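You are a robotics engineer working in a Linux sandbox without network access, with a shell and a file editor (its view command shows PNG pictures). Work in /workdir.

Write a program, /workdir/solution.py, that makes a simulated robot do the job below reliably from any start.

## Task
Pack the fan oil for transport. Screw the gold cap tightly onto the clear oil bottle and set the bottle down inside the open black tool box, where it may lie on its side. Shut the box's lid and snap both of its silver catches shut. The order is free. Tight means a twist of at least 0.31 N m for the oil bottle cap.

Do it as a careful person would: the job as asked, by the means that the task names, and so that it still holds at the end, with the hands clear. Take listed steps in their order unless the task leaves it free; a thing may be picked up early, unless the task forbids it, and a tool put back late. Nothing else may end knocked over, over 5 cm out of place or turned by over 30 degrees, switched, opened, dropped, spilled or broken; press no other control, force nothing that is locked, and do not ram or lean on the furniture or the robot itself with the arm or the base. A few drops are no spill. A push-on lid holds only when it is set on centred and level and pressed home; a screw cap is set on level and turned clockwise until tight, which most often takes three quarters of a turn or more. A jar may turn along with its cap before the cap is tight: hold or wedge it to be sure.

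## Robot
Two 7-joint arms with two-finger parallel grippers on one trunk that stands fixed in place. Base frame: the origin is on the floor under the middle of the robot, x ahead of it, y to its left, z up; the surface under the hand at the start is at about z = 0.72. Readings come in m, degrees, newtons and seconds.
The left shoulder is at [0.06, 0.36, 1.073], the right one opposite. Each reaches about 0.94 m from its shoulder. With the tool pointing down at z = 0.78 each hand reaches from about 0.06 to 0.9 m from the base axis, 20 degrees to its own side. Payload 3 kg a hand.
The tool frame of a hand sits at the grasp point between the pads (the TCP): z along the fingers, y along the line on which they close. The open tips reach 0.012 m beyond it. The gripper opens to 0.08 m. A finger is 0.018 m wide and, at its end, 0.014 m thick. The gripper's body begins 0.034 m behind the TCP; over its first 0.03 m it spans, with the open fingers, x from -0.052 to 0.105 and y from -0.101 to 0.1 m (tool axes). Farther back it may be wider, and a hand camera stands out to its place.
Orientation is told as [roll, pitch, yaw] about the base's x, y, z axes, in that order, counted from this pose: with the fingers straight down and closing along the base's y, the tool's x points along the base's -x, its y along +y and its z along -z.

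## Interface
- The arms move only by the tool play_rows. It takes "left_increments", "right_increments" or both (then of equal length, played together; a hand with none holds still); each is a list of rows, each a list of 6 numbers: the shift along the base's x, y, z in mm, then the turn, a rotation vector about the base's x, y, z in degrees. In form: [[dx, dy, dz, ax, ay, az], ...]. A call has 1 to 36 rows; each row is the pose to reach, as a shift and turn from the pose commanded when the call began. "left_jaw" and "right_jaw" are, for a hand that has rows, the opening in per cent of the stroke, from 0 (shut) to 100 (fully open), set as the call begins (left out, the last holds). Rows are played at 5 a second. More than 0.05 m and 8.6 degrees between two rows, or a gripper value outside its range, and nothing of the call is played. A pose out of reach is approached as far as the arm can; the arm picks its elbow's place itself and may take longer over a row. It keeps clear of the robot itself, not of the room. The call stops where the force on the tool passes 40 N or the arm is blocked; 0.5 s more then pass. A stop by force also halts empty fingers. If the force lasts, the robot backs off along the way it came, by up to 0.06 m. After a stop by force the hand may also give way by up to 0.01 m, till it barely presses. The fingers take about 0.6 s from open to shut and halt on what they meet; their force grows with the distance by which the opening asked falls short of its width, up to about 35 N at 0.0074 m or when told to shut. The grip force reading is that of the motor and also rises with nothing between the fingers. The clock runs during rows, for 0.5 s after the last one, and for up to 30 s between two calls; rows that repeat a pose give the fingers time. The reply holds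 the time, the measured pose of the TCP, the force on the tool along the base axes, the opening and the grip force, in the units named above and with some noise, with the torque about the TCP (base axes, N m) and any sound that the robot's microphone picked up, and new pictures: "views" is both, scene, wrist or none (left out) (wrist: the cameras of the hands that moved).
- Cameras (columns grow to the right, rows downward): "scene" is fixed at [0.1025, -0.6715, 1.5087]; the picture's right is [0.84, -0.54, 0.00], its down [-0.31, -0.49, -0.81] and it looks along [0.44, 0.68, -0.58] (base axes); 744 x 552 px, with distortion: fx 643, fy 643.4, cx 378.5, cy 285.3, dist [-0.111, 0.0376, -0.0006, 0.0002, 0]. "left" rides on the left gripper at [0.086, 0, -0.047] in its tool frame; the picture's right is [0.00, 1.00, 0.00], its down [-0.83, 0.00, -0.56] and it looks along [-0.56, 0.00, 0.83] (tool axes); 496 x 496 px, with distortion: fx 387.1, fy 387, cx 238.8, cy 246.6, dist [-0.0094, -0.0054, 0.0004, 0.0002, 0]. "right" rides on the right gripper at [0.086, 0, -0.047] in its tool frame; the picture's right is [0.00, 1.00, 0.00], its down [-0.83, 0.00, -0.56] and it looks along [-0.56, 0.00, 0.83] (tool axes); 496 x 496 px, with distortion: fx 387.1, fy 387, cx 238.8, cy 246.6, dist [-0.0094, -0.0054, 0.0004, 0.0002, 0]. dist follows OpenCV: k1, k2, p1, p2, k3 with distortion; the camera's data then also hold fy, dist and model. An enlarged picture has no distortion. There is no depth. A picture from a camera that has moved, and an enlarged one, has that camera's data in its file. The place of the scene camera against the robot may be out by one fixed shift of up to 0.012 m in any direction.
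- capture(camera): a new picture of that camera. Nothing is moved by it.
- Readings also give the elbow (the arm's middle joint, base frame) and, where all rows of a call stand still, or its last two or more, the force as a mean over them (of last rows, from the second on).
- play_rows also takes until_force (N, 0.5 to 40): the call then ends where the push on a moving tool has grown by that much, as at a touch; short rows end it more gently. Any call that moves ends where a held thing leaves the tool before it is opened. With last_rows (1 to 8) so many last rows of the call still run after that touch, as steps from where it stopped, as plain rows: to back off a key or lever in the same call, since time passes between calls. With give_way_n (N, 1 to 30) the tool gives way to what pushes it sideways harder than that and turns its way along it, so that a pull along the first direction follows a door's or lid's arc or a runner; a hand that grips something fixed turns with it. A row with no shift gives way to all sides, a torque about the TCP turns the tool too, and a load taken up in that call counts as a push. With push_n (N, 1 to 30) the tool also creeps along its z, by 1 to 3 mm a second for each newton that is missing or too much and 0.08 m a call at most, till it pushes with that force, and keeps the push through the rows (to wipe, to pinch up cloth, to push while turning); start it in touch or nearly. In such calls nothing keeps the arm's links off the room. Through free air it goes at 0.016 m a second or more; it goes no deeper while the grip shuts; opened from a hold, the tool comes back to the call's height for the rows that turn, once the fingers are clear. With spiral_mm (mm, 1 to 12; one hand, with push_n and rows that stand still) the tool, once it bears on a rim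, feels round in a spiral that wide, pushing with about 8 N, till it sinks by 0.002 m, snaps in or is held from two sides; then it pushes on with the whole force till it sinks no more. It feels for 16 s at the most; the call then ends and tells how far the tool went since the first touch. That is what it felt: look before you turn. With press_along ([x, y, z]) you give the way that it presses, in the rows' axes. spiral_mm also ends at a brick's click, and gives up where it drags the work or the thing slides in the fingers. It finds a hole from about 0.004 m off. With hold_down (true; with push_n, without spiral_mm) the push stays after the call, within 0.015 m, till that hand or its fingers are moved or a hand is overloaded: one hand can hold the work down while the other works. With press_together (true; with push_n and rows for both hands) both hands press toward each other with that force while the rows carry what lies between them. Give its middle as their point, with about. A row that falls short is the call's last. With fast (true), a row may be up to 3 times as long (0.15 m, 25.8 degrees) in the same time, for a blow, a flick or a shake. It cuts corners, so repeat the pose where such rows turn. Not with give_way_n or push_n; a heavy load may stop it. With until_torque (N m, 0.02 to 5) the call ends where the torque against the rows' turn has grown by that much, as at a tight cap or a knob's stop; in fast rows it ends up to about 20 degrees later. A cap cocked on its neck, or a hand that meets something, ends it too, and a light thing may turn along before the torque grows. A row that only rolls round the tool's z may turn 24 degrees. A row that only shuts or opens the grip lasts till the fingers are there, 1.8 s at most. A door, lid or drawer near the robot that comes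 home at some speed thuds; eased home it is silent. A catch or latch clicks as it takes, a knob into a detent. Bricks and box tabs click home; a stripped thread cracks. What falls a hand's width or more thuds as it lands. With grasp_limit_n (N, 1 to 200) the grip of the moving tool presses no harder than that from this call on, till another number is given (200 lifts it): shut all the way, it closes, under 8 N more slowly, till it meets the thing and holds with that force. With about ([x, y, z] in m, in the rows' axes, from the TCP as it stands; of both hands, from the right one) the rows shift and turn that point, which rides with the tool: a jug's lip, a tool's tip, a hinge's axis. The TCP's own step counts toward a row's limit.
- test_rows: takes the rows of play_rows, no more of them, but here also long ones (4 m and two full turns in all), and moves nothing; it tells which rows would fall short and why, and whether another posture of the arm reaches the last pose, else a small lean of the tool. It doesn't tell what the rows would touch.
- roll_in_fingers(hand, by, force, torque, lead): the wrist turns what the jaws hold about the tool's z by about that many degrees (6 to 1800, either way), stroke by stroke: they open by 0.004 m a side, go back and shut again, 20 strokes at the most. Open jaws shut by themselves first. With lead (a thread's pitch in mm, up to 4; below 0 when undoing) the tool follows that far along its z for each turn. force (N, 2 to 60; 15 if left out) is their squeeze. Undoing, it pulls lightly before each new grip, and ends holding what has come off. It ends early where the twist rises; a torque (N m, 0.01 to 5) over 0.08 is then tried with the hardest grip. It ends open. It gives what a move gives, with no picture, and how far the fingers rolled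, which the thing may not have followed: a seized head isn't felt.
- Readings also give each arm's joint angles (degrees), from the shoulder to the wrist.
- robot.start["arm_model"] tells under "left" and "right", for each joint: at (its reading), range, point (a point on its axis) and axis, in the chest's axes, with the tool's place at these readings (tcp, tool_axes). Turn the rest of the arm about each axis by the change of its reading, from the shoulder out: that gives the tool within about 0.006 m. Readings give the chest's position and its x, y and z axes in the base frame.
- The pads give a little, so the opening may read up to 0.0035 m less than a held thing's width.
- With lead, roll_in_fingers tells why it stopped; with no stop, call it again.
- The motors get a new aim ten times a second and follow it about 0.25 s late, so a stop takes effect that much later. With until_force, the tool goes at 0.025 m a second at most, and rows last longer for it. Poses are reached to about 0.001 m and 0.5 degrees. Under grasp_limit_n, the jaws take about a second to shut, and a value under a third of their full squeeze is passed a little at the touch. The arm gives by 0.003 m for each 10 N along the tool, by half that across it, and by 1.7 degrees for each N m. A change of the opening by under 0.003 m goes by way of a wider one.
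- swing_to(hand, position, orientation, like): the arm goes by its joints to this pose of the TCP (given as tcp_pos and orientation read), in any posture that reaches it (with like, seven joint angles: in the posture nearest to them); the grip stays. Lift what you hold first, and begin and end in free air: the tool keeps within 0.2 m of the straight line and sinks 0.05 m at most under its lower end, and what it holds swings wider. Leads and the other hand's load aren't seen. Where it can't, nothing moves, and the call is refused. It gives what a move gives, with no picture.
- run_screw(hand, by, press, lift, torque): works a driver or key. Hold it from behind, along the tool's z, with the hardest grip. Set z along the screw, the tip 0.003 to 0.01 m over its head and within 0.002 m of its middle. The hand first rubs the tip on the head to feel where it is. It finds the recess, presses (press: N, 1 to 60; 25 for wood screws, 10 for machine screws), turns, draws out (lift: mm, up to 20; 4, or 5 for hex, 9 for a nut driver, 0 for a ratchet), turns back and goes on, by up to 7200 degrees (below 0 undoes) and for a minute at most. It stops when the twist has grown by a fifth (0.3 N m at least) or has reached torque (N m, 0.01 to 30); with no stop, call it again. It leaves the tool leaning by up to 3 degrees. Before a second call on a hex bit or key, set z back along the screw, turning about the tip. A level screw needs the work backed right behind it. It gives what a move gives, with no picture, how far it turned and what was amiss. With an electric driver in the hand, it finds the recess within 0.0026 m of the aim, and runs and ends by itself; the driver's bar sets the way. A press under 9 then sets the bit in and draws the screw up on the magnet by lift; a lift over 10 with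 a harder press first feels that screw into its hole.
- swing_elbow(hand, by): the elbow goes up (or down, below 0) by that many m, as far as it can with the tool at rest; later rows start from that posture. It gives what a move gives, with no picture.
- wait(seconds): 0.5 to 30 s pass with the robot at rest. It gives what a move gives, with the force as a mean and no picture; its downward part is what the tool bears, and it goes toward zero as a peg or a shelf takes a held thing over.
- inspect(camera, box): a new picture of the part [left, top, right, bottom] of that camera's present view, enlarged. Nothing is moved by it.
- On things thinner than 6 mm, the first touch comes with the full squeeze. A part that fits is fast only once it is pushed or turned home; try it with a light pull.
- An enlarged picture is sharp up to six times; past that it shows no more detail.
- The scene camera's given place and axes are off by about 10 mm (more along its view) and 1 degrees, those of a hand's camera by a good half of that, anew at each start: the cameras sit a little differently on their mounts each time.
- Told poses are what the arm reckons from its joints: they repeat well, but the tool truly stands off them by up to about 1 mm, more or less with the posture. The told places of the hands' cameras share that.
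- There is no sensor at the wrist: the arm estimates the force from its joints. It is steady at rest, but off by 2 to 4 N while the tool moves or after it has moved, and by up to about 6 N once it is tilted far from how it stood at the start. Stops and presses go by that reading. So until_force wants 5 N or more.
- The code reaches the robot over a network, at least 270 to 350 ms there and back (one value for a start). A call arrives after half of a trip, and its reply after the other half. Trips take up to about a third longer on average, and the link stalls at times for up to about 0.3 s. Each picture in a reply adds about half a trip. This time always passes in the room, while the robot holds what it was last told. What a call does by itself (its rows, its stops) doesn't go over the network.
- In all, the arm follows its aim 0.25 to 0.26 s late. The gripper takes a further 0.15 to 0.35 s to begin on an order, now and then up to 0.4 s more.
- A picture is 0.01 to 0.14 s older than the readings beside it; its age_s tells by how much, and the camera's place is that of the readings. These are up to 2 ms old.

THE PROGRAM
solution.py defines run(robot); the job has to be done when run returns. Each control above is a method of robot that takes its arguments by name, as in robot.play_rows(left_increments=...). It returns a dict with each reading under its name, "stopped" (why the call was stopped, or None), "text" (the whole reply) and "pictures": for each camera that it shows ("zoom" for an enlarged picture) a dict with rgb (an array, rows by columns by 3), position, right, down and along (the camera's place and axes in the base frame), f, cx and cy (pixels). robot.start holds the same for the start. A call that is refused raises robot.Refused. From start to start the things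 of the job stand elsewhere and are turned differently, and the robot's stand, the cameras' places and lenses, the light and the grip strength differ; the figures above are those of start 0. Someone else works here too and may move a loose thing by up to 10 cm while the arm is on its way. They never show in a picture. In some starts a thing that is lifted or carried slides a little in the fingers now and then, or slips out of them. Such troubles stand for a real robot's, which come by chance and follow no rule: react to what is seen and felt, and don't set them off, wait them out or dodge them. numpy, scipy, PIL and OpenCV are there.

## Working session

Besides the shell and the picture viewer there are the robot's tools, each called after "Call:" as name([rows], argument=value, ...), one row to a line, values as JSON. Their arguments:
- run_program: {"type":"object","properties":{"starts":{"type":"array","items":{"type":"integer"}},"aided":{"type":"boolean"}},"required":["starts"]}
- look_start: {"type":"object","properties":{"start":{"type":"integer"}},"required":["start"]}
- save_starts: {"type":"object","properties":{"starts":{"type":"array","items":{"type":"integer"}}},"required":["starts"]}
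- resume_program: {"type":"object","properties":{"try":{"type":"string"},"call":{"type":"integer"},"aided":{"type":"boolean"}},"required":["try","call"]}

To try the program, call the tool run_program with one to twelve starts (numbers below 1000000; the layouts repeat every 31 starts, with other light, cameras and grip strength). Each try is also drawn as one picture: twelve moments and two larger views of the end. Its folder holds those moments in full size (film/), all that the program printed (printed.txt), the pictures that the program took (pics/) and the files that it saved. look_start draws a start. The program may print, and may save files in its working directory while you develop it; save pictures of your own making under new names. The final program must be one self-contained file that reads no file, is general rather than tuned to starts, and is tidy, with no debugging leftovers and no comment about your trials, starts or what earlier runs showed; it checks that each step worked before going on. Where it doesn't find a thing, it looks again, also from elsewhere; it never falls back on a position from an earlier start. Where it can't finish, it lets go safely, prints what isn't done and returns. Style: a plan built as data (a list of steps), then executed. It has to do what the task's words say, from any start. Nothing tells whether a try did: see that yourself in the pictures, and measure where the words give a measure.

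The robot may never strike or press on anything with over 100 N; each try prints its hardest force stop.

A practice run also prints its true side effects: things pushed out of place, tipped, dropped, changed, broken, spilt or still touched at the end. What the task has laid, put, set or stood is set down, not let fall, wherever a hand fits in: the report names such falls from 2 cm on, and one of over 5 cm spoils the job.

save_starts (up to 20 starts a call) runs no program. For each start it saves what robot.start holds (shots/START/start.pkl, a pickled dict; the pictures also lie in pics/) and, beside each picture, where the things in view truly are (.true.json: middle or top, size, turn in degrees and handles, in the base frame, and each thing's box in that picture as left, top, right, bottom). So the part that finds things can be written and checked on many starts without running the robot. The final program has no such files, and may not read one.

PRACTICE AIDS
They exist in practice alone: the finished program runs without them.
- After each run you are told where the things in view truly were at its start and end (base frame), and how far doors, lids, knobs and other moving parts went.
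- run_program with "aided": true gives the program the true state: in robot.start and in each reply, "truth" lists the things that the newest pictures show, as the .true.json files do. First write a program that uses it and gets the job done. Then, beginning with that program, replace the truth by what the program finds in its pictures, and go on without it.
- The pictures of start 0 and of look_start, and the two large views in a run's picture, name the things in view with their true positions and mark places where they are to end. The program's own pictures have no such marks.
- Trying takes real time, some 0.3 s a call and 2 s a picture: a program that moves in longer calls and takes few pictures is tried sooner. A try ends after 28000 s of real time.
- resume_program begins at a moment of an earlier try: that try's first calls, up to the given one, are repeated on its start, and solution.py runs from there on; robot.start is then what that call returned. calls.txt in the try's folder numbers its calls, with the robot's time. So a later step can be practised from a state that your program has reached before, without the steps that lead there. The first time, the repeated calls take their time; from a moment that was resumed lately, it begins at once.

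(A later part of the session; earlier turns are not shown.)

Call:
run_program(starts=[757595,221603,761090,340259,869391,95332,102616,592203,474711,846635], aided=false)

```text
start 757595: the program ran to its end; ended at 375 s after 188 calls; force stops 0; side effects: none; picture: runs/050_start757595/film.png
truly, at the start (base frame, m): oil bottle middle [0.55, 0.129, 0.786], turned -53.0 degrees; tool box top [0.662, -0.329, 0.724], turned -68.0 degrees; tool box lid middle [0.823, -0.263, 0.938], turned to 105.0 degrees (shut 0.0, open 105.0); right tool box catch middle [0.586, -0.481, 0.828], turned to 60.1 degrees (shut 0.0, open 100.0); left tool box catch middle [0.501, -0.274, 0.828], turned to 60.1 degrees (shut 0.0, open 100.0)
truly, at the end (base frame, m): oil bottle middle [0.621, -0.224, 0.79], turned -142.0 degrees; tool box lid middle [0.66, -0.33, 0.887], turned to -0.0 degrees (shut 0.0, open 105.0); right tool box catch middle [0.599, -0.476, 0.843], turned to 0.1 degrees (shut 0.0, open 100.0); left tool box catch middle [0.514, -0.268, 0.843], turned to 0.1 degrees (shut 0.0, open 100.0)
truly, parts that move: tool box lid turns from 0 (shut) to 105 (open) degrees: 105 at the start, -0 to 105 on the way, -0 at the end; right tool box catch turns from 0 (shut) to 100 (open) degrees: 60.1 at the start, 0.1 to 60.3 on the way, 0.1 at the end; left tool box catch turns from 0 (shut) to 100 (open) degrees: 60.1 at the start, 0.1 to 60.3 on the way, 0.1 at the end; left table drawer slides from 0 (shut) to 300 (open) mm: 0 at the start, 0 to 0 on the way, 0 at the end; rim ring clip turns from 0 (shut) to 80 (open) degrees: 80 at the start, 80 to 80 on the way, 80 at the end; right table drawer slides from 0 (shut) to 300 (open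) mm: 0 at the start, 0 to 0 on the way, 0 at the end
The cap took a twist of 0.43 N m.
The oil is packed.

start 221603: the program ran to its end; ended at 364 s after 180 calls; force stops 0; side effects: none; picture: runs/050_start221603/film.png
truly, at the start (base frame, m): oil bottle middle [0.549, 0.156, 0.786], turned 118.0 degrees; tool box top [0.553, -0.176, 0.724], turned 132.0 degrees; tool box lid middle [0.424, -0.293, 0.938], turned to 105.0 degrees (shut 0.0, open 105.0); right tool box catch middle [0.573, -0.007, 0.828], turned to 60.1 degrees (shut 0.0, open 100.0); left tool box catch middle [0.723, -0.173, 0.828], turned to 60.1 degrees (shut 0.0, open 100.0); tool box middle [0.554, -0.175, 0.781], turned 132.0 degrees
truly, at the end (base frame, m): oil bottle middle [0.624, -0.163, 0.79], turned 41.0 degrees; tool box lid middle [0.554, -0.174, 0.887], turned to -0.0 degrees (shut 0.0, open 105.0)
truly, parts that move: tool box lid turns from 0 (shut) to 105 (open) degrees: 105 at the start, -0 to 105 on the way, -0 at the end; right tool box catch turns from 0 (shut) to 100 (open) degrees: 60.1 at the start, 0.1 to 60.3 on the way, 0.1 at the end; left tool box catch turns from 0 (shut) to 100 (open) degrees: 60.1 at the start, 0.1 to 60.3 on the way, 0.1 at the end; left table drawer slides from 0 (shut) to 300 (open) mm: 0 at the start, 0 to 0 on the way, 0 at the end; rim ring clip turns from 0 (shut) to 80 (open) degrees: 80 at the start, 80 to 80 on the way, 80 at the end; right table drawer slides from 0 (shut) to 300 (open) mm: 0 at the start, 0 to 0 on the way, 0 at the end
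The cap took a twist of 0.58 N m.
The oil is packed.

start 761090: the program ran to its end; ended at 445 s after 223 calls; force stops 0; side effects: none; picture: runs/050_start761090/film.png
truly, at the start (base frame, m): oil bottle middle [0.626, 0.224, 0.786], turned -38.0 degrees; tool box top [0.653, -0.195, 0.724], turned -66.0 degrees; tool box lid middle [0.813, -0.125, 0.938], turned to 105.0 degrees (shut 0.0, open 105.0); right tool box catch middle [0.581, -0.349, 0.828], turned to 60.1 degrees (shut 0.0, open 100.0); left tool box catch middle [0.491, -0.144, 0.828], turned to 60.1 degrees (shut 0.0, open 100.0)
truly, at the end (base frame, m): oil bottle middle [0.611, -0.094, 0.79], turned -107.0 degrees; tool box lid middle [0.651, -0.196, 0.887], turned to -0.0 degrees (shut 0.0, open 105.0); right tool box catch middle [0.594, -0.343, 0.843], turned to 0.1 degrees (shut 0.0, open 100.0); left tool box catch middle [0.503, -0.138, 0.843], turned to 0.0 degrees (shut 0.0, open 100.0)
truly, parts that move: tool box lid turns from 0 (shut) to 105 (open) degrees: 105 at the start, -0 to 105 on the way, -0 at the end; right tool box catch turns from 0 (shut) to 100 (open) degrees: 60.1 at the start, 0.1 to 60.3 on the way, 0.1 at the end; left tool box catch turns from 0 (shut) to 100 (open) degrees: 60.1 at the start, 0 to 60.3 on the way, 0 at the end; left table drawer slides from 0 (shut) to 300 (open) mm: 0 at the start, 0 to 0 on the way, 0 at the end; rim ring clip turns from 0 (shut) to 80 (open) degrees: 80 at the start, 80 to 80 on the way, 80 at the end; right table drawer slides from 0 (shut) to 300 (open) mm: 0 at the start, 0 to 0 on the way, 0 at the end
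The cap took a twist of 0.46 N m.
The oil is packed.

start 340259: the program ran to its end; ended at 419 s after 211 calls; force stops 0; side effects: none; picture: runs/050_start340259/film.png
truly, at the start (base frame, m): oil bottle middle [0.713, 0.07, 0.786], turned 61.0 degrees; tool box top [0.652, -0.265, 0.724], turned -147.0 degrees; tool box lid middle [0.746, -0.412, 0.938], turned to 105.0 degrees (shut 0.0, open 105.0); right tool box catch middle [0.489, -0.217, 0.828], turned to 60.1 degrees (shut 0.0, open 100.0); left tool box catch middle [0.678, -0.097, 0.828], turned to 60.1 degrees (shut 0.0, open 100.0)
truly, at the end (base frame, m): oil bottle middle [0.657, -0.199, 0.79], turned 12.0 degrees; tool box lid middle [0.651, -0.263, 0.887], turned to -0.0 degrees (shut 0.0, open 105.0); right tool box catch middle [0.496, -0.229, 0.843], turned to 0.1 degrees (shut 0.0, open 100.0); left tool box catch middle [0.685, -0.109, 0.843], turned to 0.0 degrees (shut 0.0, open 100.0)
truly, parts that move: tool box lid turns from 0 (shut) to 105 (open) degrees: 105 at the start, -0 to 105 on the way, -0 at the end; right tool box catch turns from 0 (shut) to 100 (open) degrees: 60.1 at the start, 0.1 to 60.3 on the way, 0.1 at the end; left tool box catch turns from 0 (shut) to 100 (open) degrees: 60.1 at the start, 0 to 60.3 on the way, 0 at the end; left table drawer slides from 0 (shut) to 300 (open) mm: 0 at the start, 0 to 0 on the way, 0 at the end; rim ring clip turns from 0 (shut) to 80 (open) degrees: 80 at the start, 80 to 80 on the way, 80 at the end; right table drawer slides from 0 (shut) to 300 (open) mm: 0 at the start, 0 to 0 on the way, 0 at the end
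The cap took a twist of 0.44 N m.
The oil is packed.

start 869391: the program ran to its end; ended at 392 s after 196 calls; force stops 0; side effects: none; picture: runs/050_start869391/film.png
truly, at the start (base frame, m): oil bottle middle [0.505, -0.017, 0.786], turned 31.0 degrees; tool box top [0.615, -0.36, 0.724], turned -5.0 degrees; tool box lid middle [0.63, -0.186, 0.938], turned to 105.0 degrees (shut 0.0, open 105.0); right tool box catch middle [0.716, -0.497, 0.828], turned to 60.2 degrees (shut 0.0, open 100.0); left tool box catch middle [0.493, -0.478, 0.828], turned to 60.2 degrees (shut 0.0, open 100.0)
truly, at the end (base frame, m): oil bottle middle [0.578, -0.418, 0.79], turned -179.0 degrees; tool box lid middle [0.615, -0.362, 0.887], turned to -0.0 degrees (shut 0.0, open 105.0); right tool box catch middle [0.717, -0.483, 0.843], turned to 0.1 degrees (shut 0.0, open 100.0); left tool box catch middle [0.494, -0.464, 0.843], turned to 0.1 degrees (shut 0.0, open 100.0); oil bottle cap middle [0.578, -0.418, 0.848], turned -121.0 degrees
truly, parts that move: tool box lid turns from 0 (shut) to 105 (open) degrees: 105 at the start, -0 to 105 on the way, -0 at the end; right tool box catch turns from 0 (shut) to 100 (open) degrees: 60.2 at the start, 0.1 to 60.3 on the way, 0.1 at the end; left tool box catch turns from 0 (shut) to 100 (open) degrees: 60.2 at the start, 0.1 to 60.3 on the way, 0.1 at the end; left table drawer slides from 0 (shut) to 300 (open) mm: 0 at the start, 0 to 0 on the way, 0 at the end; rim ring clip turns from 0 (shut) to 80 (open) degrees: 80 at the start, 80 to 80 on the way, 80 at the end; right table drawer slides from 0 (shut) to 300 (open) mm: 0 at the start, 0 to 0 on the way, 0 at the end
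The cap took a twist of 0.47 N m.
The oil is packed.

start 95332: the program ran to its end; ended at 394 s after 195 calls; force stops 0; side effects: none; picture: runs/050_start95332/film.png
truly, at the start (base frame, m): oil bottle middle [0.615, 0.125, 0.786], turned -64.0 degrees; tool box top [0.658, -0.302, 0.724], turned 97.0 degrees; tool box lid middle [0.485, -0.324, 0.938], turned to 105.0 degrees (shut 0.0, open 105.0); right tool box catch middle [0.771, -0.174, 0.828], turned to 60.1 degrees (shut 0.0, open 100.0); left tool box catch middle [0.799, -0.397, 0.828], turned to 60.1 degrees (shut 0.0, open 100.0)
truly, at the end (base frame, m): oil bottle middle [0.719, -0.326, 0.79], turned -146.0 degrees; tool box lid middle [0.66, -0.301, 0.887], turned to -0.0 degrees (shut 0.0, open 105.0); right tool box catch middle [0.756, -0.175, 0.843], turned to 0.1 degrees (shut 0.0, open 100.0); left tool box catch middle [0.786, -0.397, 0.843], turned to 0.1 degrees (shut 0.0, open 100.0)
truly, parts that move: tool box lid turns from 0 (shut) to 105 (open) degrees: 105 at the start, -0 to 105 on the way, -0 at the end; right tool box catch turns from 0 (shut) to 100 (open) degrees: 60.1 at the start, 0.1 to 60.3 on the way, 0.1 at the end; left tool box catch turns from 0 (shut) to 100 (open) degrees: 60.1 at the start, 0.1 to 60.3 on the way, 0.1 at the end; left table drawer slides from 0 (shut) to 300 (open) mm: 0 at the start, 0 to 0 on the way, 0 at the end; rim ring clip turns from 0 (shut) to 80 (open) degrees: 80 at the start, 80 to 80 on the way, 80 at the end; right table drawer slides from 0 (shut) to 300 (open) mm: 0 at the start, 0 to 0 on the way, 0 at the end
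The cap took a twist of 0.45 N m.
The oil is packed.

start 102616: the program ran to its end; ended at 410 s after 207 calls; force stops 0; side effects: none; picture: runs/050_start102616/film.png
truly, at the start (base frame, m): oil bottle middle [0.659, 0.203, 0.786], turned -109.0 degrees; tool box top [0.614, -0.253, 0.724], turned 83.0 degrees; tool box lid middle [0.441, -0.232, 0.938], turned to 105.0 degrees (shut 0.0, open 105.0); right tool box catch middle [0.755, -0.157, 0.828], turned to 60.1 degrees (shut 0.0, open 100.0); left tool box catch middle [0.728, -0.38, 0.828], turned to 60.1 degrees (shut 0.0, open 100.0)
truly, at the end (base frame, m): oil bottle middle [0.671, -0.288, 0.79], turned -26.0 degrees; tool box lid middle [0.616, -0.252, 0.887], turned to -0.0 degrees (shut 0.0, open 105.0); right tool box catch middle [0.74, -0.154, 0.843], turned to 0.0 degrees (shut 0.0, open 100.0); left tool box catch middle [0.714, -0.377, 0.843], turned to 0.0 degrees (shut 0.0, open 100.0)
truly, parts that move: tool box lid turns from 0 (shut) to 105 (open) degrees: 105 at the start, -0 to 105 on the way, -0 at the end; right tool box catch turns from 0 (shut) to 100 (open) degrees: 60.1 at the start, 0 to 60.3 on the way, 0 at the end; left tool box catch turns from 0 (shut) to 100 (open) degrees: 60.1 at the start, 0 to 60.3 on the way, 0 at the end; left table drawer slides from 0 (shut) to 300 (open) mm: 0 at the start, 0 to 0 on the way, 0 at the end; rim ring clip turns from 0 (shut) to 80 (open) degrees: 80 at the start, 80 to 80 on the way, 80 at the end; right table drawer slides from 0 (shut) to 300 (open) mm: 0 at the start, 0 to 0 on the way, 0 at the end
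The cap took a twist of 0.56 N m.
The oil is packed.

start 592203: the program ran to its end; ended at 450 s after 248 calls; force stops 0; side effects: none; picture: runs/050_start592203/film.png
truly, at the start (base frame, m): oil bottle middle [0.518, 0.043, 0.786], turned 14.0 degrees; tool box top [0.569, -0.231, 0.724], turned 82.0 degrees; tool box lid middle [0.396, -0.208, 0.938], turned to 105.0 degrees (shut 0.0, open 105.0); right tool box catch middle [0.711, -0.137, 0.828], turned to 60.1 degrees (shut 0.0, open 100.0); left tool box catch middle [0.681, -0.359, 0.828], turned to 60.1 degrees (shut 0.0, open 100.0)
truly, at the end (base frame, m): oil bottle middle [0.627, -0.269, 0.79], turned -88.0 degrees; tool box lid middle [0.571, -0.23, 0.887], turned to -0.0 degrees (shut 0.0, open 105.0); right tool box catch middle [0.696, -0.134, 0.843], turned to 0.0 degrees (shut 0.0, open 100.0); left tool box catch middle [0.667, -0.356, 0.843], turned to 0.0 degrees (shut 0.0, open 100.0)
truly, parts that move: tool box lid turns from 0 (shut) to 105 (open) degrees: 105 at the start, -0 to 105 on the way, -0 at the end; right tool box catch turns from 0 (shut) to 100 (open) degrees: 60.1 at the start, 0 to 60.3 on the way, 0 at the end; left tool box catch turns from 0 (shut) to 100 (open) degrees: 60.1 at the start, 0 to 60.3 on the way, 0 at the end; left table drawer slides from 0 (shut) to 300 (open) mm: 0 at the start, 0 to 0 on the way, 0 at the end; rim ring clip turns from 0 (shut) to 80 (open) degrees: 80 at the start, 80 to 80 on the way, 80 at the end; right table drawer slides from 0 (shut) to 300 (open) mm: 0 at the start, 0 to 0 on the way, 0 at the end
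The cap took a twist of 0.51 N m.
The oil is packed.

start 474711: the program ran to its end; ended at 466 s after 250 calls; force stops 0; side effects: none; picture: runs/050_start474711/film.png
truly, at the start (base frame, m): oil bottle middle [0.603, 0.344, 0.786], turned -114.0 degrees; tool box top [0.647, -0.231, 0.724], turned -77.0 degrees; tool box lid middle [0.817, -0.191, 0.938], turned to 105.0 degrees (shut 0.0, open 105.0); right tool box catch middle [0.548, -0.37, 0.828], turned to 60.1 degrees (shut 0.0, open 100.0); left tool box catch middle [0.496, -0.152, 0.828], turned to 60.1 degrees (shut 0.0, open 100.0)
truly, at the end (base frame, m): oil bottle middle [0.623, -0.125, 0.79], turned 116.0 degrees; tool box lid middle [0.645, -0.231, 0.887], turned to -0.0 degrees (shut 0.0, open 105.0); right tool box catch middle [0.562, -0.366, 0.843], turned to 0.1 degrees (shut 0.0, open 100.0); left tool box catch middle [0.51, -0.148, 0.843], turned to 0.1 degrees (shut 0.0, open 100.0)
truly, parts that move: tool box lid turns from 0 (shut) to 105 (open) degrees: 105 at the start, -0 to 105 on the way, -0 at the end; right tool box catch turns from 0 (shut) to 100 (open) degrees: 60.1 at the start, 0.1 to 60.3 on the way, 0.1 at the end; left tool box catch turns from 0 (shut) to 100 (open) degrees: 60.1 at the start, 0.1 to 60.3 on the way, 0.1 at the end; left table drawer slides from 0 (shut) to 300 (open) mm: 0 at the start, 0 to 0 on the way, 0 at the end; rim ring clip turns from 0 (shut) to 80 (open) degrees: 80 at the start, 80 to 80 on the way, 80 at the end; right table drawer slides from 0 (shut) to 300 (open) mm: 0 at the start, 0 to 0 on the way, 0 at the end
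The cap took a twist of 0.46 N m.
The oil is packed.

start 846635: the program ran to its end; ended at 433 s after 221 calls; force stops 0; side effects: none; picture: runs/050_start846635/film.png
truly, at the start (base frame, m): oil bottle middle [0.532, 0.008, 0.786], turned -80.0 degrees; tool box top [0.697, -0.18, 0.724], turned -83.0 degrees; tool box lid middle [0.87, -0.16, 0.938], turned to 105.0 degrees (shut 0.0, open 105.0); right tool box catch middle [0.583, -0.306, 0.828], turned to 60.1 degrees (shut 0.0, open 100.0); left tool box catch middle [0.557, -0.084, 0.828], turned to 60.1 degrees (shut 0.0, open 100.0)
truly, at the end (base frame, m): oil bottle middle [0.744, -0.167, 0.79], turned 118.0 degrees; tool box lid middle [0.695, -0.18, 0.887], turned to -0.0 degrees (shut 0.0, open 105.0); right tool box catch middle [0.596, -0.304, 0.843], turned to 0.1 degrees (shut 0.0, open 100.0); left tool box catch middle [0.571, -0.081, 0.843], turned to 0.1 degrees (shut 0.0, open 100.0)
truly, parts that move: tool box lid turns from 0 (shut) to 105 (open) degrees: 105 at the start, -0 to 105 on the way, -0 at the end; right tool box catch turns from 0 (shut) to 100 (open) degrees: 60.1 at the start, 0.1 to 60.3 on the way, 0.1 at the end; left tool box catch turns from 0 (shut) to 100 (open) degrees: 60.1 at the start, 0.1 to 60.3 on the way, 0.1 at the end; left table drawer slides from 0 (shut) to 300 (open) mm: 0 at the start, 0 to 0 on the way, 0 at the end; rim ring clip turns from 0 (shut) to 80 (open) degrees: 80 at the start, 80 to 80 on the way, 80 at the end; right table drawer slides from 0 (shut) to 300 (open) mm: 0 at the start, 0 to 0 on the way, 0 at the end
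The cap took a twist of 0.55 N m.
The oil is packed.
```

View /workdir/runs/050_start474711/film.png

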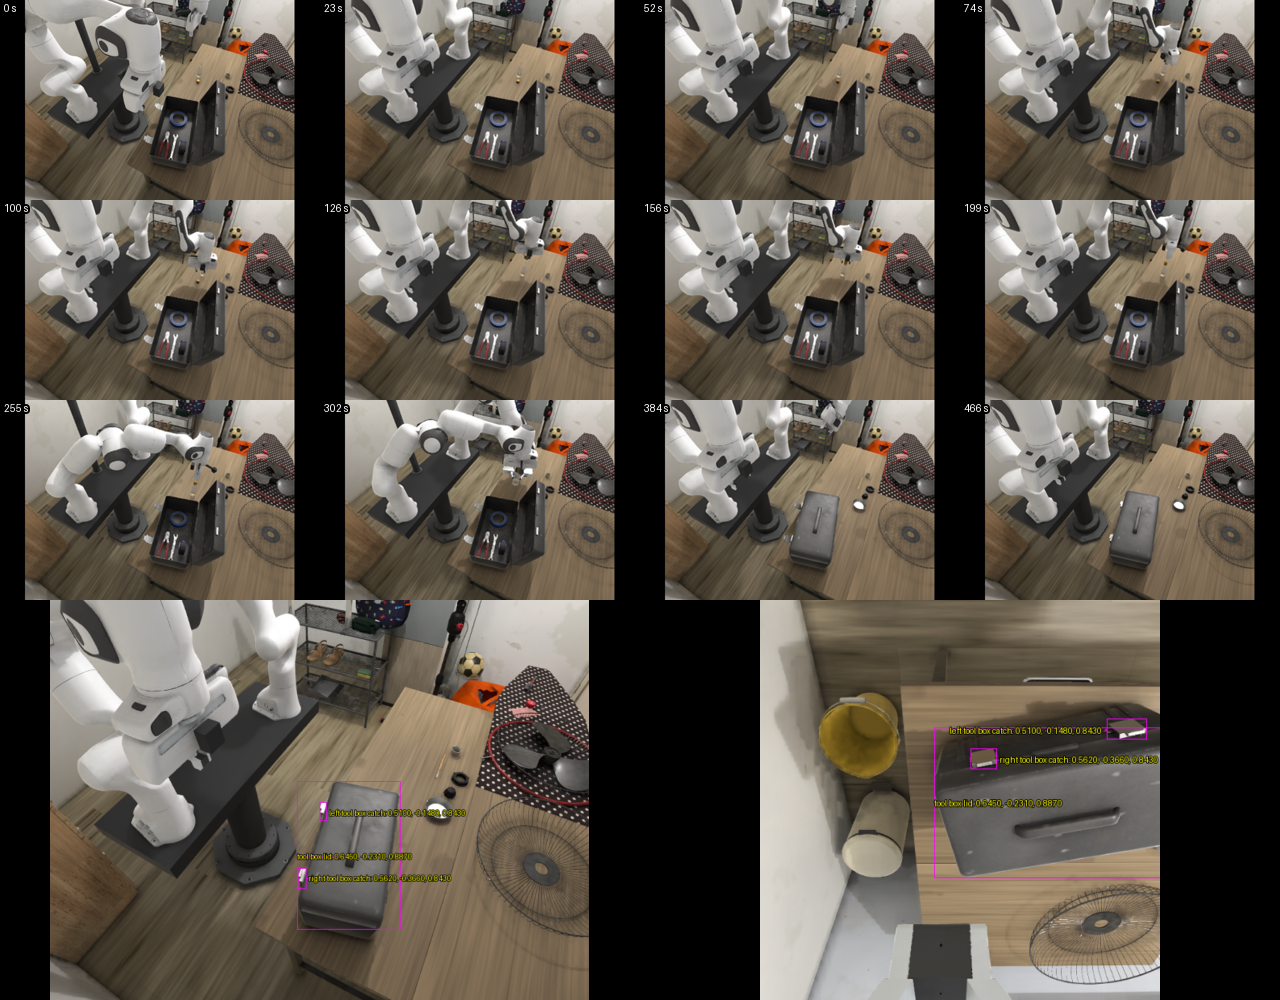

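```bash
cd /workdir; python3 - <<'E'
import glob,random
used={int(d.split('start')[1]) for d in glob.glob('runs/*start*')}|{int(d.split('/')[1]) for d in glob.glob('shots/[0-9]*')}
done={int(d.split('start')[1])%31 for d in glob.glob('runs/050_*')}
random.seed(99); out=[]
for l in range(31):
    if l in done: continue
    while True:
        s=random.randrange(1000,32000)*31+l
        if s not in used: out.append(s); break
random.shuffle(out); print(out[:11]); print(out[11:])
E
```

```text
[122259, 118963, 726135, 742566, 441347, 212603, 802883, 417757, 264906, 578143, 166359]
[234238, 639906, 286117, 664793, 420132, 771547, 528022, 984216, 570204, 283352]
```

Call:
run_program(starts=[122259,118963,726135,742566,441347,212603,802883,417757,264906,578143,166359], aided=false)

```text
start 122259: the program ran to its end; ended at 384 s after 187 calls; force stops 0; side effects: none; picture: runs/051_start122259/film.png
truly, at the start (base frame, m): oil bottle middle [0.542, 0.073, 0.786], turned 43.0 degrees; tool box top [0.647, -0.234, 0.724], turned -114.0 degrees; tool box lid middle [0.807, -0.304, 0.938], turned to 105.0 degrees (shut 0.0, open 105.0); right tool box catch middle [0.485, -0.285, 0.828], turned to 60.1 degrees (shut 0.0, open 100.0); left tool box catch middle [0.574, -0.08, 0.828], turned to 60.1 degrees (shut 0.0, open 100.0)
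truly, at the end (base frame, m): oil bottle middle [0.607, -0.178, 0.79], turned 36.0 degrees; tool box lid middle [0.645, -0.234, 0.887], turned to -0.0 degrees (shut 0.0, open 105.0); right tool box catch middle [0.498, -0.292, 0.843], turned to 0.0 degrees (shut 0.0, open 100.0); left tool box catch middle [0.587, -0.086, 0.843], turned to 0.0 degrees (shut 0.0, open 100.0)
truly, parts that move: tool box lid turns from 0 (shut) to 105 (open) degrees: 105 at the start, -0 to 105 on the way, -0 at the end; right tool box catch turns from 0 (shut) to 100 (open) degrees: 60.1 at the start, 0 to 60.3 on the way, 0 at the end; left tool box catch turns from 0 (shut) to 100 (open) degrees: 60.1 at the start, 0 to 60.3 on the way, 0 at the end; left table drawer slides from 0 (shut) to 300 (open) mm: 0 at the start, 0 to 0 on the way, 0 at the end; rim ring clip turns from 0 (shut) to 80 (open) degrees: 80 at the start, 80 to 80 on the way, 80 at the end; right table drawer slides from 0 (shut) to 300 (open) mm: 0 at the start, 0 to 0 on the way, 0 at the end
The cap took a twist of 0.43 N m.
The oil is packed.

start 118963: the program ran to its end; ended at 423 s after 218 calls; force stops 0; side effects: none; picture: runs/051_start118963/film.png
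truly, at the start (base frame, m): oil bottle middle [0.487, 0.408, 0.786], turned 66.0 degrees; tool box top [0.521, -0.186, 0.724], turned 74.0 degrees; tool box lid middle [0.353, -0.139, 0.938], turned to 105.0 degrees (shut 0.0, open 105.0); right tool box catch middle [0.674, -0.113, 0.828], turned to 60.1 degrees (shut 0.0, open 100.0); left tool box catch middle [0.614, -0.328, 0.828], turned to 60.1 degrees (shut 0.0, open 100.0); tool box middle [0.522, -0.186, 0.781], turned 74.0 degrees
truly, at the end (base frame, m): oil bottle middle [0.57, -0.233, 0.79], turned 29.0 degrees; tool box lid middle [0.523, -0.186, 0.887], turned to -0.0 degrees (shut 0.0, open 105.0); right tool box catch middle [0.661, -0.108, 0.843], turned to 0.0 degrees (shut 0.0, open 100.0); left tool box catch middle [0.601, -0.324, 0.843], turned to 0.0 degrees (shut 0.0, open 100.0)
truly, parts that move: tool box lid turns from 0 (shut) to 105 (open) degrees: 105 at the start, -0 to 105 on the way, -0 at the end; right tool box catch turns from 0 (shut) to 100 (open) degrees: 60.1 at the start, 0 to 60.3 on the way, 0 at the end; left tool box catch turns from 0 (shut) to 100 (open) degrees: 60.1 at the start, 0 to 60.3 on the way, 0 at the end; left table drawer slides from 0 (shut) to 300 (open) mm: 0 at the start, 0 to 0 on the way, 0 at the end; rim ring clip turns from 0 (shut) to 80 (open) degrees: 80 at the start, 80 to 80 on the way, 80 at the end
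The cap took a twist of 0.54 N m.
The oil is packed.

start 726135: the program ran to its end; ended at 402 s after 200 calls; force stops 0; side effects: none; picture: runs/051_start726135/film.png
truly, at the start (base frame, m): oil bottle middle [0.608, 0.041, 0.786], turned -41.0 degrees; tool box top [0.729, -0.237, 0.724], turned -105.0 degrees; tool box lid middle [0.897, -0.284, 0.938], turned to 105.0 degrees (shut 0.0, open 105.0); right tool box catch middle [0.576, -0.311, 0.828], turned to 60.1 degrees (shut 0.0, open 100.0); left tool box catch middle [0.635, -0.095, 0.828], turned to 60.1 degrees (shut 0.0, open 100.0)
truly, at the end (base frame, m): oil bottle middle [0.779, -0.245, 0.79], turned 138.0 degrees; tool box lid middle [0.727, -0.237, 0.887], turned to -0.0 degrees (shut 0.0, open 105.0); right tool box catch middle [0.589, -0.315, 0.843], turned to 0.0 degrees (shut 0.0, open 100.0); left tool box catch middle [0.649, -0.099, 0.843], turned to 0.0 degrees (shut 0.0, open 100.0)
truly, parts that move: tool box lid turns from 0 (shut) to 105 (open) degrees: 105 at the start, -0 to 105 on the way, -0 at the end; right tool box catch turns from 0 (shut) to 100 (open) degrees: 60.1 at the start, 0 to 60.3 on the way, 0 at the end; left tool box catch turns from 0 (shut) to 100 (open) degrees: 60.1 at the start, -0 to 60.3 on the way, 0 at the end; left table drawer slides from 0 (shut) to 300 (open) mm: 0 at the start, 0 to 0 on the way, 0 at the end; rim ring clip turns from 0 (shut) to 80 (open) degrees: 80 at the start, 80 to 80 on the way, 80 at the end; right table drawer slides from 0 (shut) to 300 (open) mm: 0 at the start, 0 to 0 on the way, 0 at the end
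The cap took a twist of 0.49 N m.
The oil is packed.

start 742566: the program ran to its end; ended at 369 s after 177 calls; force stops 0; side effects: none; picture: runs/051_start742566/film.png
truly, at the start (base frame, m): oil bottle middle [0.624, 0.084, 0.786], turned 24.0 degrees; tool box top [0.592, -0.224, 0.724], turned 143.0 degrees; tool box lid middle [0.488, -0.364, 0.938], turned to 105.0 degrees (shut 0.0, open 105.0); right tool box catch middle [0.578, -0.055, 0.828], turned to 60.1 degrees (shut 0.0, open 100.0); left tool box catch middle [0.758, -0.188, 0.828], turned to 60.1 degrees (shut 0.0, open 100.0)
truly, at the end (base frame, m): oil bottle middle [0.66, -0.198, 0.79], turned -28.0 degrees; tool box lid middle [0.593, -0.222, 0.887], turned to -0.0 degrees (shut 0.0, open 105.0); right tool box catch middle [0.57, -0.065, 0.843], turned to 0.1 degrees (shut 0.0, open 100.0); left tool box catch middle [0.75, -0.199, 0.843], turned to 0.1 degrees (shut 0.0, open 100.0)
truly, parts that move: tool box lid turns from 0 (shut) to 105 (open) degrees: 105 at the start, -0 to 105 on the way, -0 at the end; right tool box catch turns from 0 (shut) to 100 (open) degrees: 60.1 at the start, 0.1 to 60.3 on the way, 0.1 at the end; left tool box catch turns from 0 (shut) to 100 (open) degrees: 60.1 at the start, 0.1 to 60.3 on the way, 0.1 at the end; left table drawer slides from 0 (shut) to 300 (open) mm: 0 at the start, 0 to 0 on the way, 0 at the end; rim ring clip turns from 0 (shut) to 80 (open) degrees: 80 at the start, 80 to 80 on the way, 80 at the end
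The cap took a twist of 0.51 N m.
The oil is packed.

start 441347: the program ran to its end; ended at 410 s after 208 calls; force stops 0; side effects: none; picture: runs/051_start441347/film.png
truly, at the start (base frame, m): oil bottle middle [0.566, 0.371, 0.786], turned -131.0 degrees; tool box top [0.593, -0.162, 0.724], turned -82.0 degrees; tool box lid middle [0.766, -0.137, 0.938], turned to 105.0 degrees (shut 0.0, open 105.0); right tool box catch middle [0.483, -0.292, 0.828], turned to 60.1 degrees (shut 0.0, open 100.0); left tool box catch middle [0.45, -0.07, 0.828], turned to 60.1 degrees (shut 0.0, open 100.0); tool box middle [0.592, -0.162, 0.781], turned -82.0 degrees; tape measure middle [0.659, -0.233, 0.757], turned 98.0 degrees
truly, at the end (base frame, m): oil bottle middle [0.531, -0.141, 0.79], turned 91.0 degrees; tool box lid middle [0.591, -0.162, 0.887], turned to -0.0 degrees (shut 0.0, open 105.0); right tool box catch middle [0.496, -0.289, 0.843], turned to 0.1 degrees (shut 0.0, open 100.0); left tool box catch middle [0.464, -0.067, 0.843], turned to 0.1 degrees (shut 0.0, open 100.0)
truly, parts that move: tool box lid turns from 0 (shut) to 105 (open) degrees: 105 at the start, -0 to 105 on the way, -0 at the end; right tool box catch turns from 0 (shut) to 100 (open) degrees: 60.1 at the start, 0.1 to 60.3 on the way, 0.1 at the end; left tool box catch turns from 0 (shut) to 100 (open) degrees: 60.1 at the start, 0.1 to 60.3 on the way, 0.1 at the end; left table drawer slides from 0 (shut) to 300 (open) mm: 0 at the start, 0 to 0 on the way, 0 at the end; rim ring clip turns from 0 (shut) to 80 (open) degrees: 80 at the start, 80 to 80 on the way, 80 at the end; right table drawer slides from 0 (shut) to 300 (open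) mm: 0 at the start, 0 to 0 on the way, 0 at the end
The cap took a twist of 0.48 N m.
The oil is packed.

start 212603: the program ran to its end; ended at 460 s after 253 calls; force stops 0; side effects: none; picture: runs/051_start212603/film.png
truly, at the start (base frame, m): oil bottle middle [0.511, 0.268, 0.786], turned 66.0 degrees; tool box top [0.642, -0.246, 0.724], turned -94.0 degrees; tool box lid middle [0.816, -0.257, 0.938], turned to 105.0 degrees (shut 0.0, open 105.0); right tool box catch middle [0.507, -0.349, 0.828], turned to 60.1 degrees (shut 0.0, open 100.0); left tool box catch middle [0.521, -0.126, 0.828], turned to 60.1 degrees (shut 0.0, open 100.0)
truly, at the end (base frame, m): oil bottle middle [0.654, -0.137, 0.79], turned -48.0 degrees; tool box lid middle [0.64, -0.245, 0.887], turned to -0.0 degrees (shut 0.0, open 105.0); right tool box catch middle [0.521, -0.35, 0.843], turned to 0.1 degrees (shut 0.0, open 100.0); left tool box catch middle [0.536, -0.126, 0.843], turned to 0.1 degrees (shut 0.0, open 100.0)
truly, parts that move: tool box lid turns from 0 (shut) to 105 (open) degrees: 105 at the start, -0 to 105 on the way, -0 at the end; right tool box catch turns from 0 (shut) to 100 (open) degrees: 60.1 at the start, 0.1 to 60.3 on the way, 0.1 at the end; left tool box catch turns from 0 (shut) to 100 (open) degrees: 60.1 at the start, 0.1 to 60.3 on the way, 0.1 at the end; left table drawer slides from 0 (shut) to 300 (open) mm: 0 at the start, 0 to 0 on the way, 0 at the end; right table drawer slides from 0 (shut) to 300 (open) mm: 0 at the start, 0 to 0 on the way, 0 at the end; rim ring clip turns from 0 (shut) to 80 (open) degrees: 80 at the start, 80 to 80 on the way, 80 at the end
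The cap took a twist of 0.54 N m.
The oil is packed.

start 802883: the program ran to its end; ended at 378 s after 186 calls; force stops 0; side effects: none; picture: runs/051_start802883/film.png
truly, at the start (base frame, m): oil bottle middle [0.543, 0.184, 0.786], turned -179.0 degrees; tool box top [0.628, -0.354, 0.724], turned -115.0 degrees; tool box lid middle [0.786, -0.429, 0.938], turned to 105.0 degrees (shut 0.0, open 105.0); right tool box catch middle [0.464, -0.4, 0.828], turned to 60.1 degrees (shut 0.0, open 100.0); left tool box catch middle [0.56, -0.198, 0.828], turned to 60.1 degrees (shut 0.0, open 100.0)
truly, at the end (base frame, m): oil bottle middle [0.676, -0.365, 0.79], turned -9.0 degrees; tool box lid middle [0.626, -0.353, 0.887], turned to -0.0 degrees (shut 0.0, open 105.0); right tool box catch middle [0.477, -0.406, 0.843], turned to 0.1 degrees (shut 0.0, open 100.0); left tool box catch middle [0.573, -0.204, 0.843], turned to 0.1 degrees (shut 0.0, open 100.0)
truly, parts that move: tool box lid turns from 0 (shut) to 105 (open) degrees: 105 at the start, -0 to 105 on the way, -0 at the end; right tool box catch turns from 0 (shut) to 100 (open) degrees: 60.1 at the start, 0.1 to 60.3 on the way, 0.1 at the end; left tool box catch turns from 0 (shut) to 100 (open) degrees: 60.1 at the start, 0.1 to 60.3 on the way, 0.1 at the end; left table drawer slides from 0 (shut) to 300 (open) mm: 0 at the start, 0 to 0 on the way, 0 at the end; rim ring clip turns from 0 (shut) to 80 (open) degrees: 80 at the start, 80 to 80 on the way, 80 at the end
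The cap took a twist of 0.55 N m.
The oil is packed.

start 417757: the program ran to its end; ended at 392 s after 193 calls; force stops 0; side effects: none; picture: runs/051_start417757/film.png
truly, at the start (base frame, m): oil bottle middle [0.512, 0.01, 0.786], turned 0.0 degrees; tool box top [0.636, -0.328, 0.724], turned -58.0 degrees; tool box lid middle [0.784, -0.236, 0.938], turned to 105.0 degrees (shut 0.0, open 105.0); right tool box catch middle [0.586, -0.491, 0.828], turned to 60.1 degrees (shut 0.0, open 100.0); left tool box catch middle [0.468, -0.3, 0.828], turned to 60.1 degrees (shut 0.0, open 100.0)
truly, at the end (base frame, m): oil bottle middle [0.581, -0.235, 0.79], turned -77.0 degrees; tool box lid middle [0.634, -0.329, 0.887], turned to -0.0 degrees (shut 0.0, open 105.0); right tool box catch middle [0.597, -0.483, 0.843], turned to 0.1 degrees (shut 0.0, open 100.0); left tool box catch middle [0.48, -0.292, 0.843], turned to 0.1 degrees (shut 0.0, open 100.0)
truly, parts that move: tool box lid turns from 0 (shut) to 105 (open) degrees: 105 at the start, -0 to 105 on the way, -0 at the end; right tool box catch turns from 0 (shut) to 100 (open) degrees: 60.1 at the start, 0.1 to 60.3 on the way, 0.1 at the end; left tool box catch turns from 0 (shut) to 100 (open) degrees: 60.1 at the start, 0.1 to 60.3 on the way, 0.1 at the end; left table drawer slides from 0 (shut) to 300 (open) mm: 0 at the start, 0 to 0 on the way, 0 at the end; rim ring clip turns from 0 (shut) to 80 (open) degrees: 80 at the start, 80 to 80 on the way, 80 at the end; right table drawer slides from 0 (shut) to 300 (open) mm: 0 at the start, 0 to 0 on the way, 0 at the end
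The cap took a twist of 0.57 N m.
The oil is packed.

start 264906: the program ran to its end; ended at 386 s after 192 calls; force stops 0; side effects: none; picture: runs/051_start264906/film.png
truly, at the start (base frame, m): oil bottle middle [0.502, 0.245, 0.786], turned -143.0 degrees; tool box top [0.609, -0.225, 0.724], turned -83.0 degrees; tool box lid middle [0.782, -0.203, 0.938], turned to 105.0 degrees (shut 0.0, open 105.0); right tool box catch middle [0.496, -0.352, 0.828], turned to 60.1 degrees (shut 0.0, open 100.0); left tool box catch middle [0.468, -0.13, 0.828], turned to 60.1 degrees (shut 0.0, open 100.0)
truly, at the end (base frame, m): oil bottle middle [0.599, -0.116, 0.79], turned 107.0 degrees; tool box lid middle [0.607, -0.225, 0.887], turned to -0.0 degrees (shut 0.0, open 105.0); right tool box catch middle [0.51, -0.35, 0.843], turned to 0.0 degrees (shut 0.0, open 100.0); left tool box catch middle [0.482, -0.128, 0.843], turned to 0.1 degrees (shut 0.0, open 100.0)
truly, parts that move: tool box lid turns from 0 (shut) to 105 (open) degrees: 105 at the start, -0 to 105 on the way, -0 at the end; right tool box catch turns from 0 (shut) to 100 (open) degrees: 60.1 at the start, 0 to 60.3 on the way, 0 at the end; left tool box catch turns from 0 (shut) to 100 (open) degrees: 60.1 at the start, 0.1 to 60.3 on the way, 0.1 at the end; left table drawer slides from 0 (shut) to 300 (open) mm: 0 at the start, 0 to 0 on the way, 0 at the end; rim ring clip turns from 0 (shut) to 80 (open) degrees: 80 at the start, 80 to 80 on the way, 80 at the end; right table drawer slides from 0 (shut) to 300 (open) mm: 0 at the start, 0 to 0 on the way, 0 at the end
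The cap took a twist of 0.52 N m.
The oil is packed.

start 578143: the program ran to its end; ended at 427 s after 219 calls; force stops 0; side effects: none; picture: runs/051_start578143/film.png
truly, at the start (base frame, m): oil bottle middle [0.615, 0.101, 0.786], turned 82.0 degrees; tool box top [0.621, -0.263, 0.724], turned -77.0 degrees; tool box lid middle [0.791, -0.223, 0.938], turned to 105.0 degrees (shut 0.0, open 105.0); right tool box catch middle [0.522, -0.401, 0.828], turned to 60.1 degrees (shut 0.0, open 100.0); left tool box catch middle [0.471, -0.183, 0.828], turned to 60.1 degrees (shut 0.0, open 100.0)
truly, at the end (base frame, m): oil bottle middle [0.558, -0.241, 0.79], turned 58.0 degrees; tool box lid middle [0.619, -0.263, 0.887], turned to -0.0 degrees (shut 0.0, open 105.0); right tool box catch middle [0.535, -0.397, 0.843], turned to 0.0 degrees (shut 0.0, open 100.0); left tool box catch middle [0.485, -0.179, 0.843], turned to 0.1 degrees (shut 0.0, open 100.0)
truly, parts that move: tool box lid turns from 0 (shut) to 105 (open) degrees: 105 at the start, -0 to 105 on the way, -0 at the end; right tool box catch turns from 0 (shut) to 100 (open) degrees: 60.1 at the start, 0 to 60.3 on the way, 0 at the end; left tool box catch turns from 0 (shut) to 100 (open) degrees: 60.1 at the start, 0.1 to 60.3 on the way, 0.1 at the end; left table drawer slides from 0 (shut) to 300 (open) mm: 0 at the start, 0 to 0 on the way, 0 at the end; rim ring clip turns from 0 (shut) to 80 (open) degrees: 80 at the start, 80 to 80 on the way, 80 at the end; right table drawer slides from 0 (shut) to 300 (open) mm: 0 at the start, 0 to 0 on the way, 0 at the end
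The cap took a twist of 0.45 N m.
The oil is packed.

start 166359: the program ran to its end; ended at 379 s after 188 calls; force stops 0; side effects: none; picture: runs/051_start166359/film.png
truly, at the start (base frame, m): oil bottle middle [0.498, 0.189, 0.786], turned 47.0 degrees; tool box top [0.574, -0.28, 0.724], turned 74.0 degrees; tool box lid middle [0.406, -0.233, 0.938], turned to 105.0 degrees (shut 0.0, open 105.0); right tool box catch middle [0.727, -0.207, 0.828], turned to 60.1 degrees (shut 0.0, open 100.0); left tool box catch middle [0.667, -0.422, 0.828], turned to 60.1 degrees (shut 0.0, open 100.0); tool box middle [0.575, -0.28, 0.781], turned 74.0 degrees
truly, at the end (base frame, m): oil bottle middle [0.628, -0.325, 0.79], turned -139.0 degrees; tool box lid middle [0.576, -0.28, 0.887], turned to -0.0 degrees (shut 0.0, open 105.0); right tool box catch middle [0.714, -0.202, 0.843], turned to 0.0 degrees (shut 0.0, open 100.0); left tool box catch middle [0.654, -0.418, 0.843], turned to 0.0 degrees (shut 0.0, open 100.0)
truly, parts that move: tool box lid turns from 0 (shut) to 105 (open) degrees: 105 at the start, -0 to 105 on the way, -0 at the end; right tool box catch turns from 0 (shut) to 100 (open) degrees: 60.1 at the start, 0 to 60.3 on the way, 0 at the end; left tool box catch turns from 0 (shut) to 100 (open) degrees: 60.1 at the start, 0 to 60.3 on the way, 0 at the end; left table drawer slides from 0 (shut) to 300 (open) mm: 0 at the start, 0 to 0 on the way, 0 at the end; rim ring clip turns from 0 (shut) to 80 (open) degrees: 80 at the start, 80 to 80 on the way, 80 at the end
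The cap took a twist of 0.60 N m.
The oil is packed.
```

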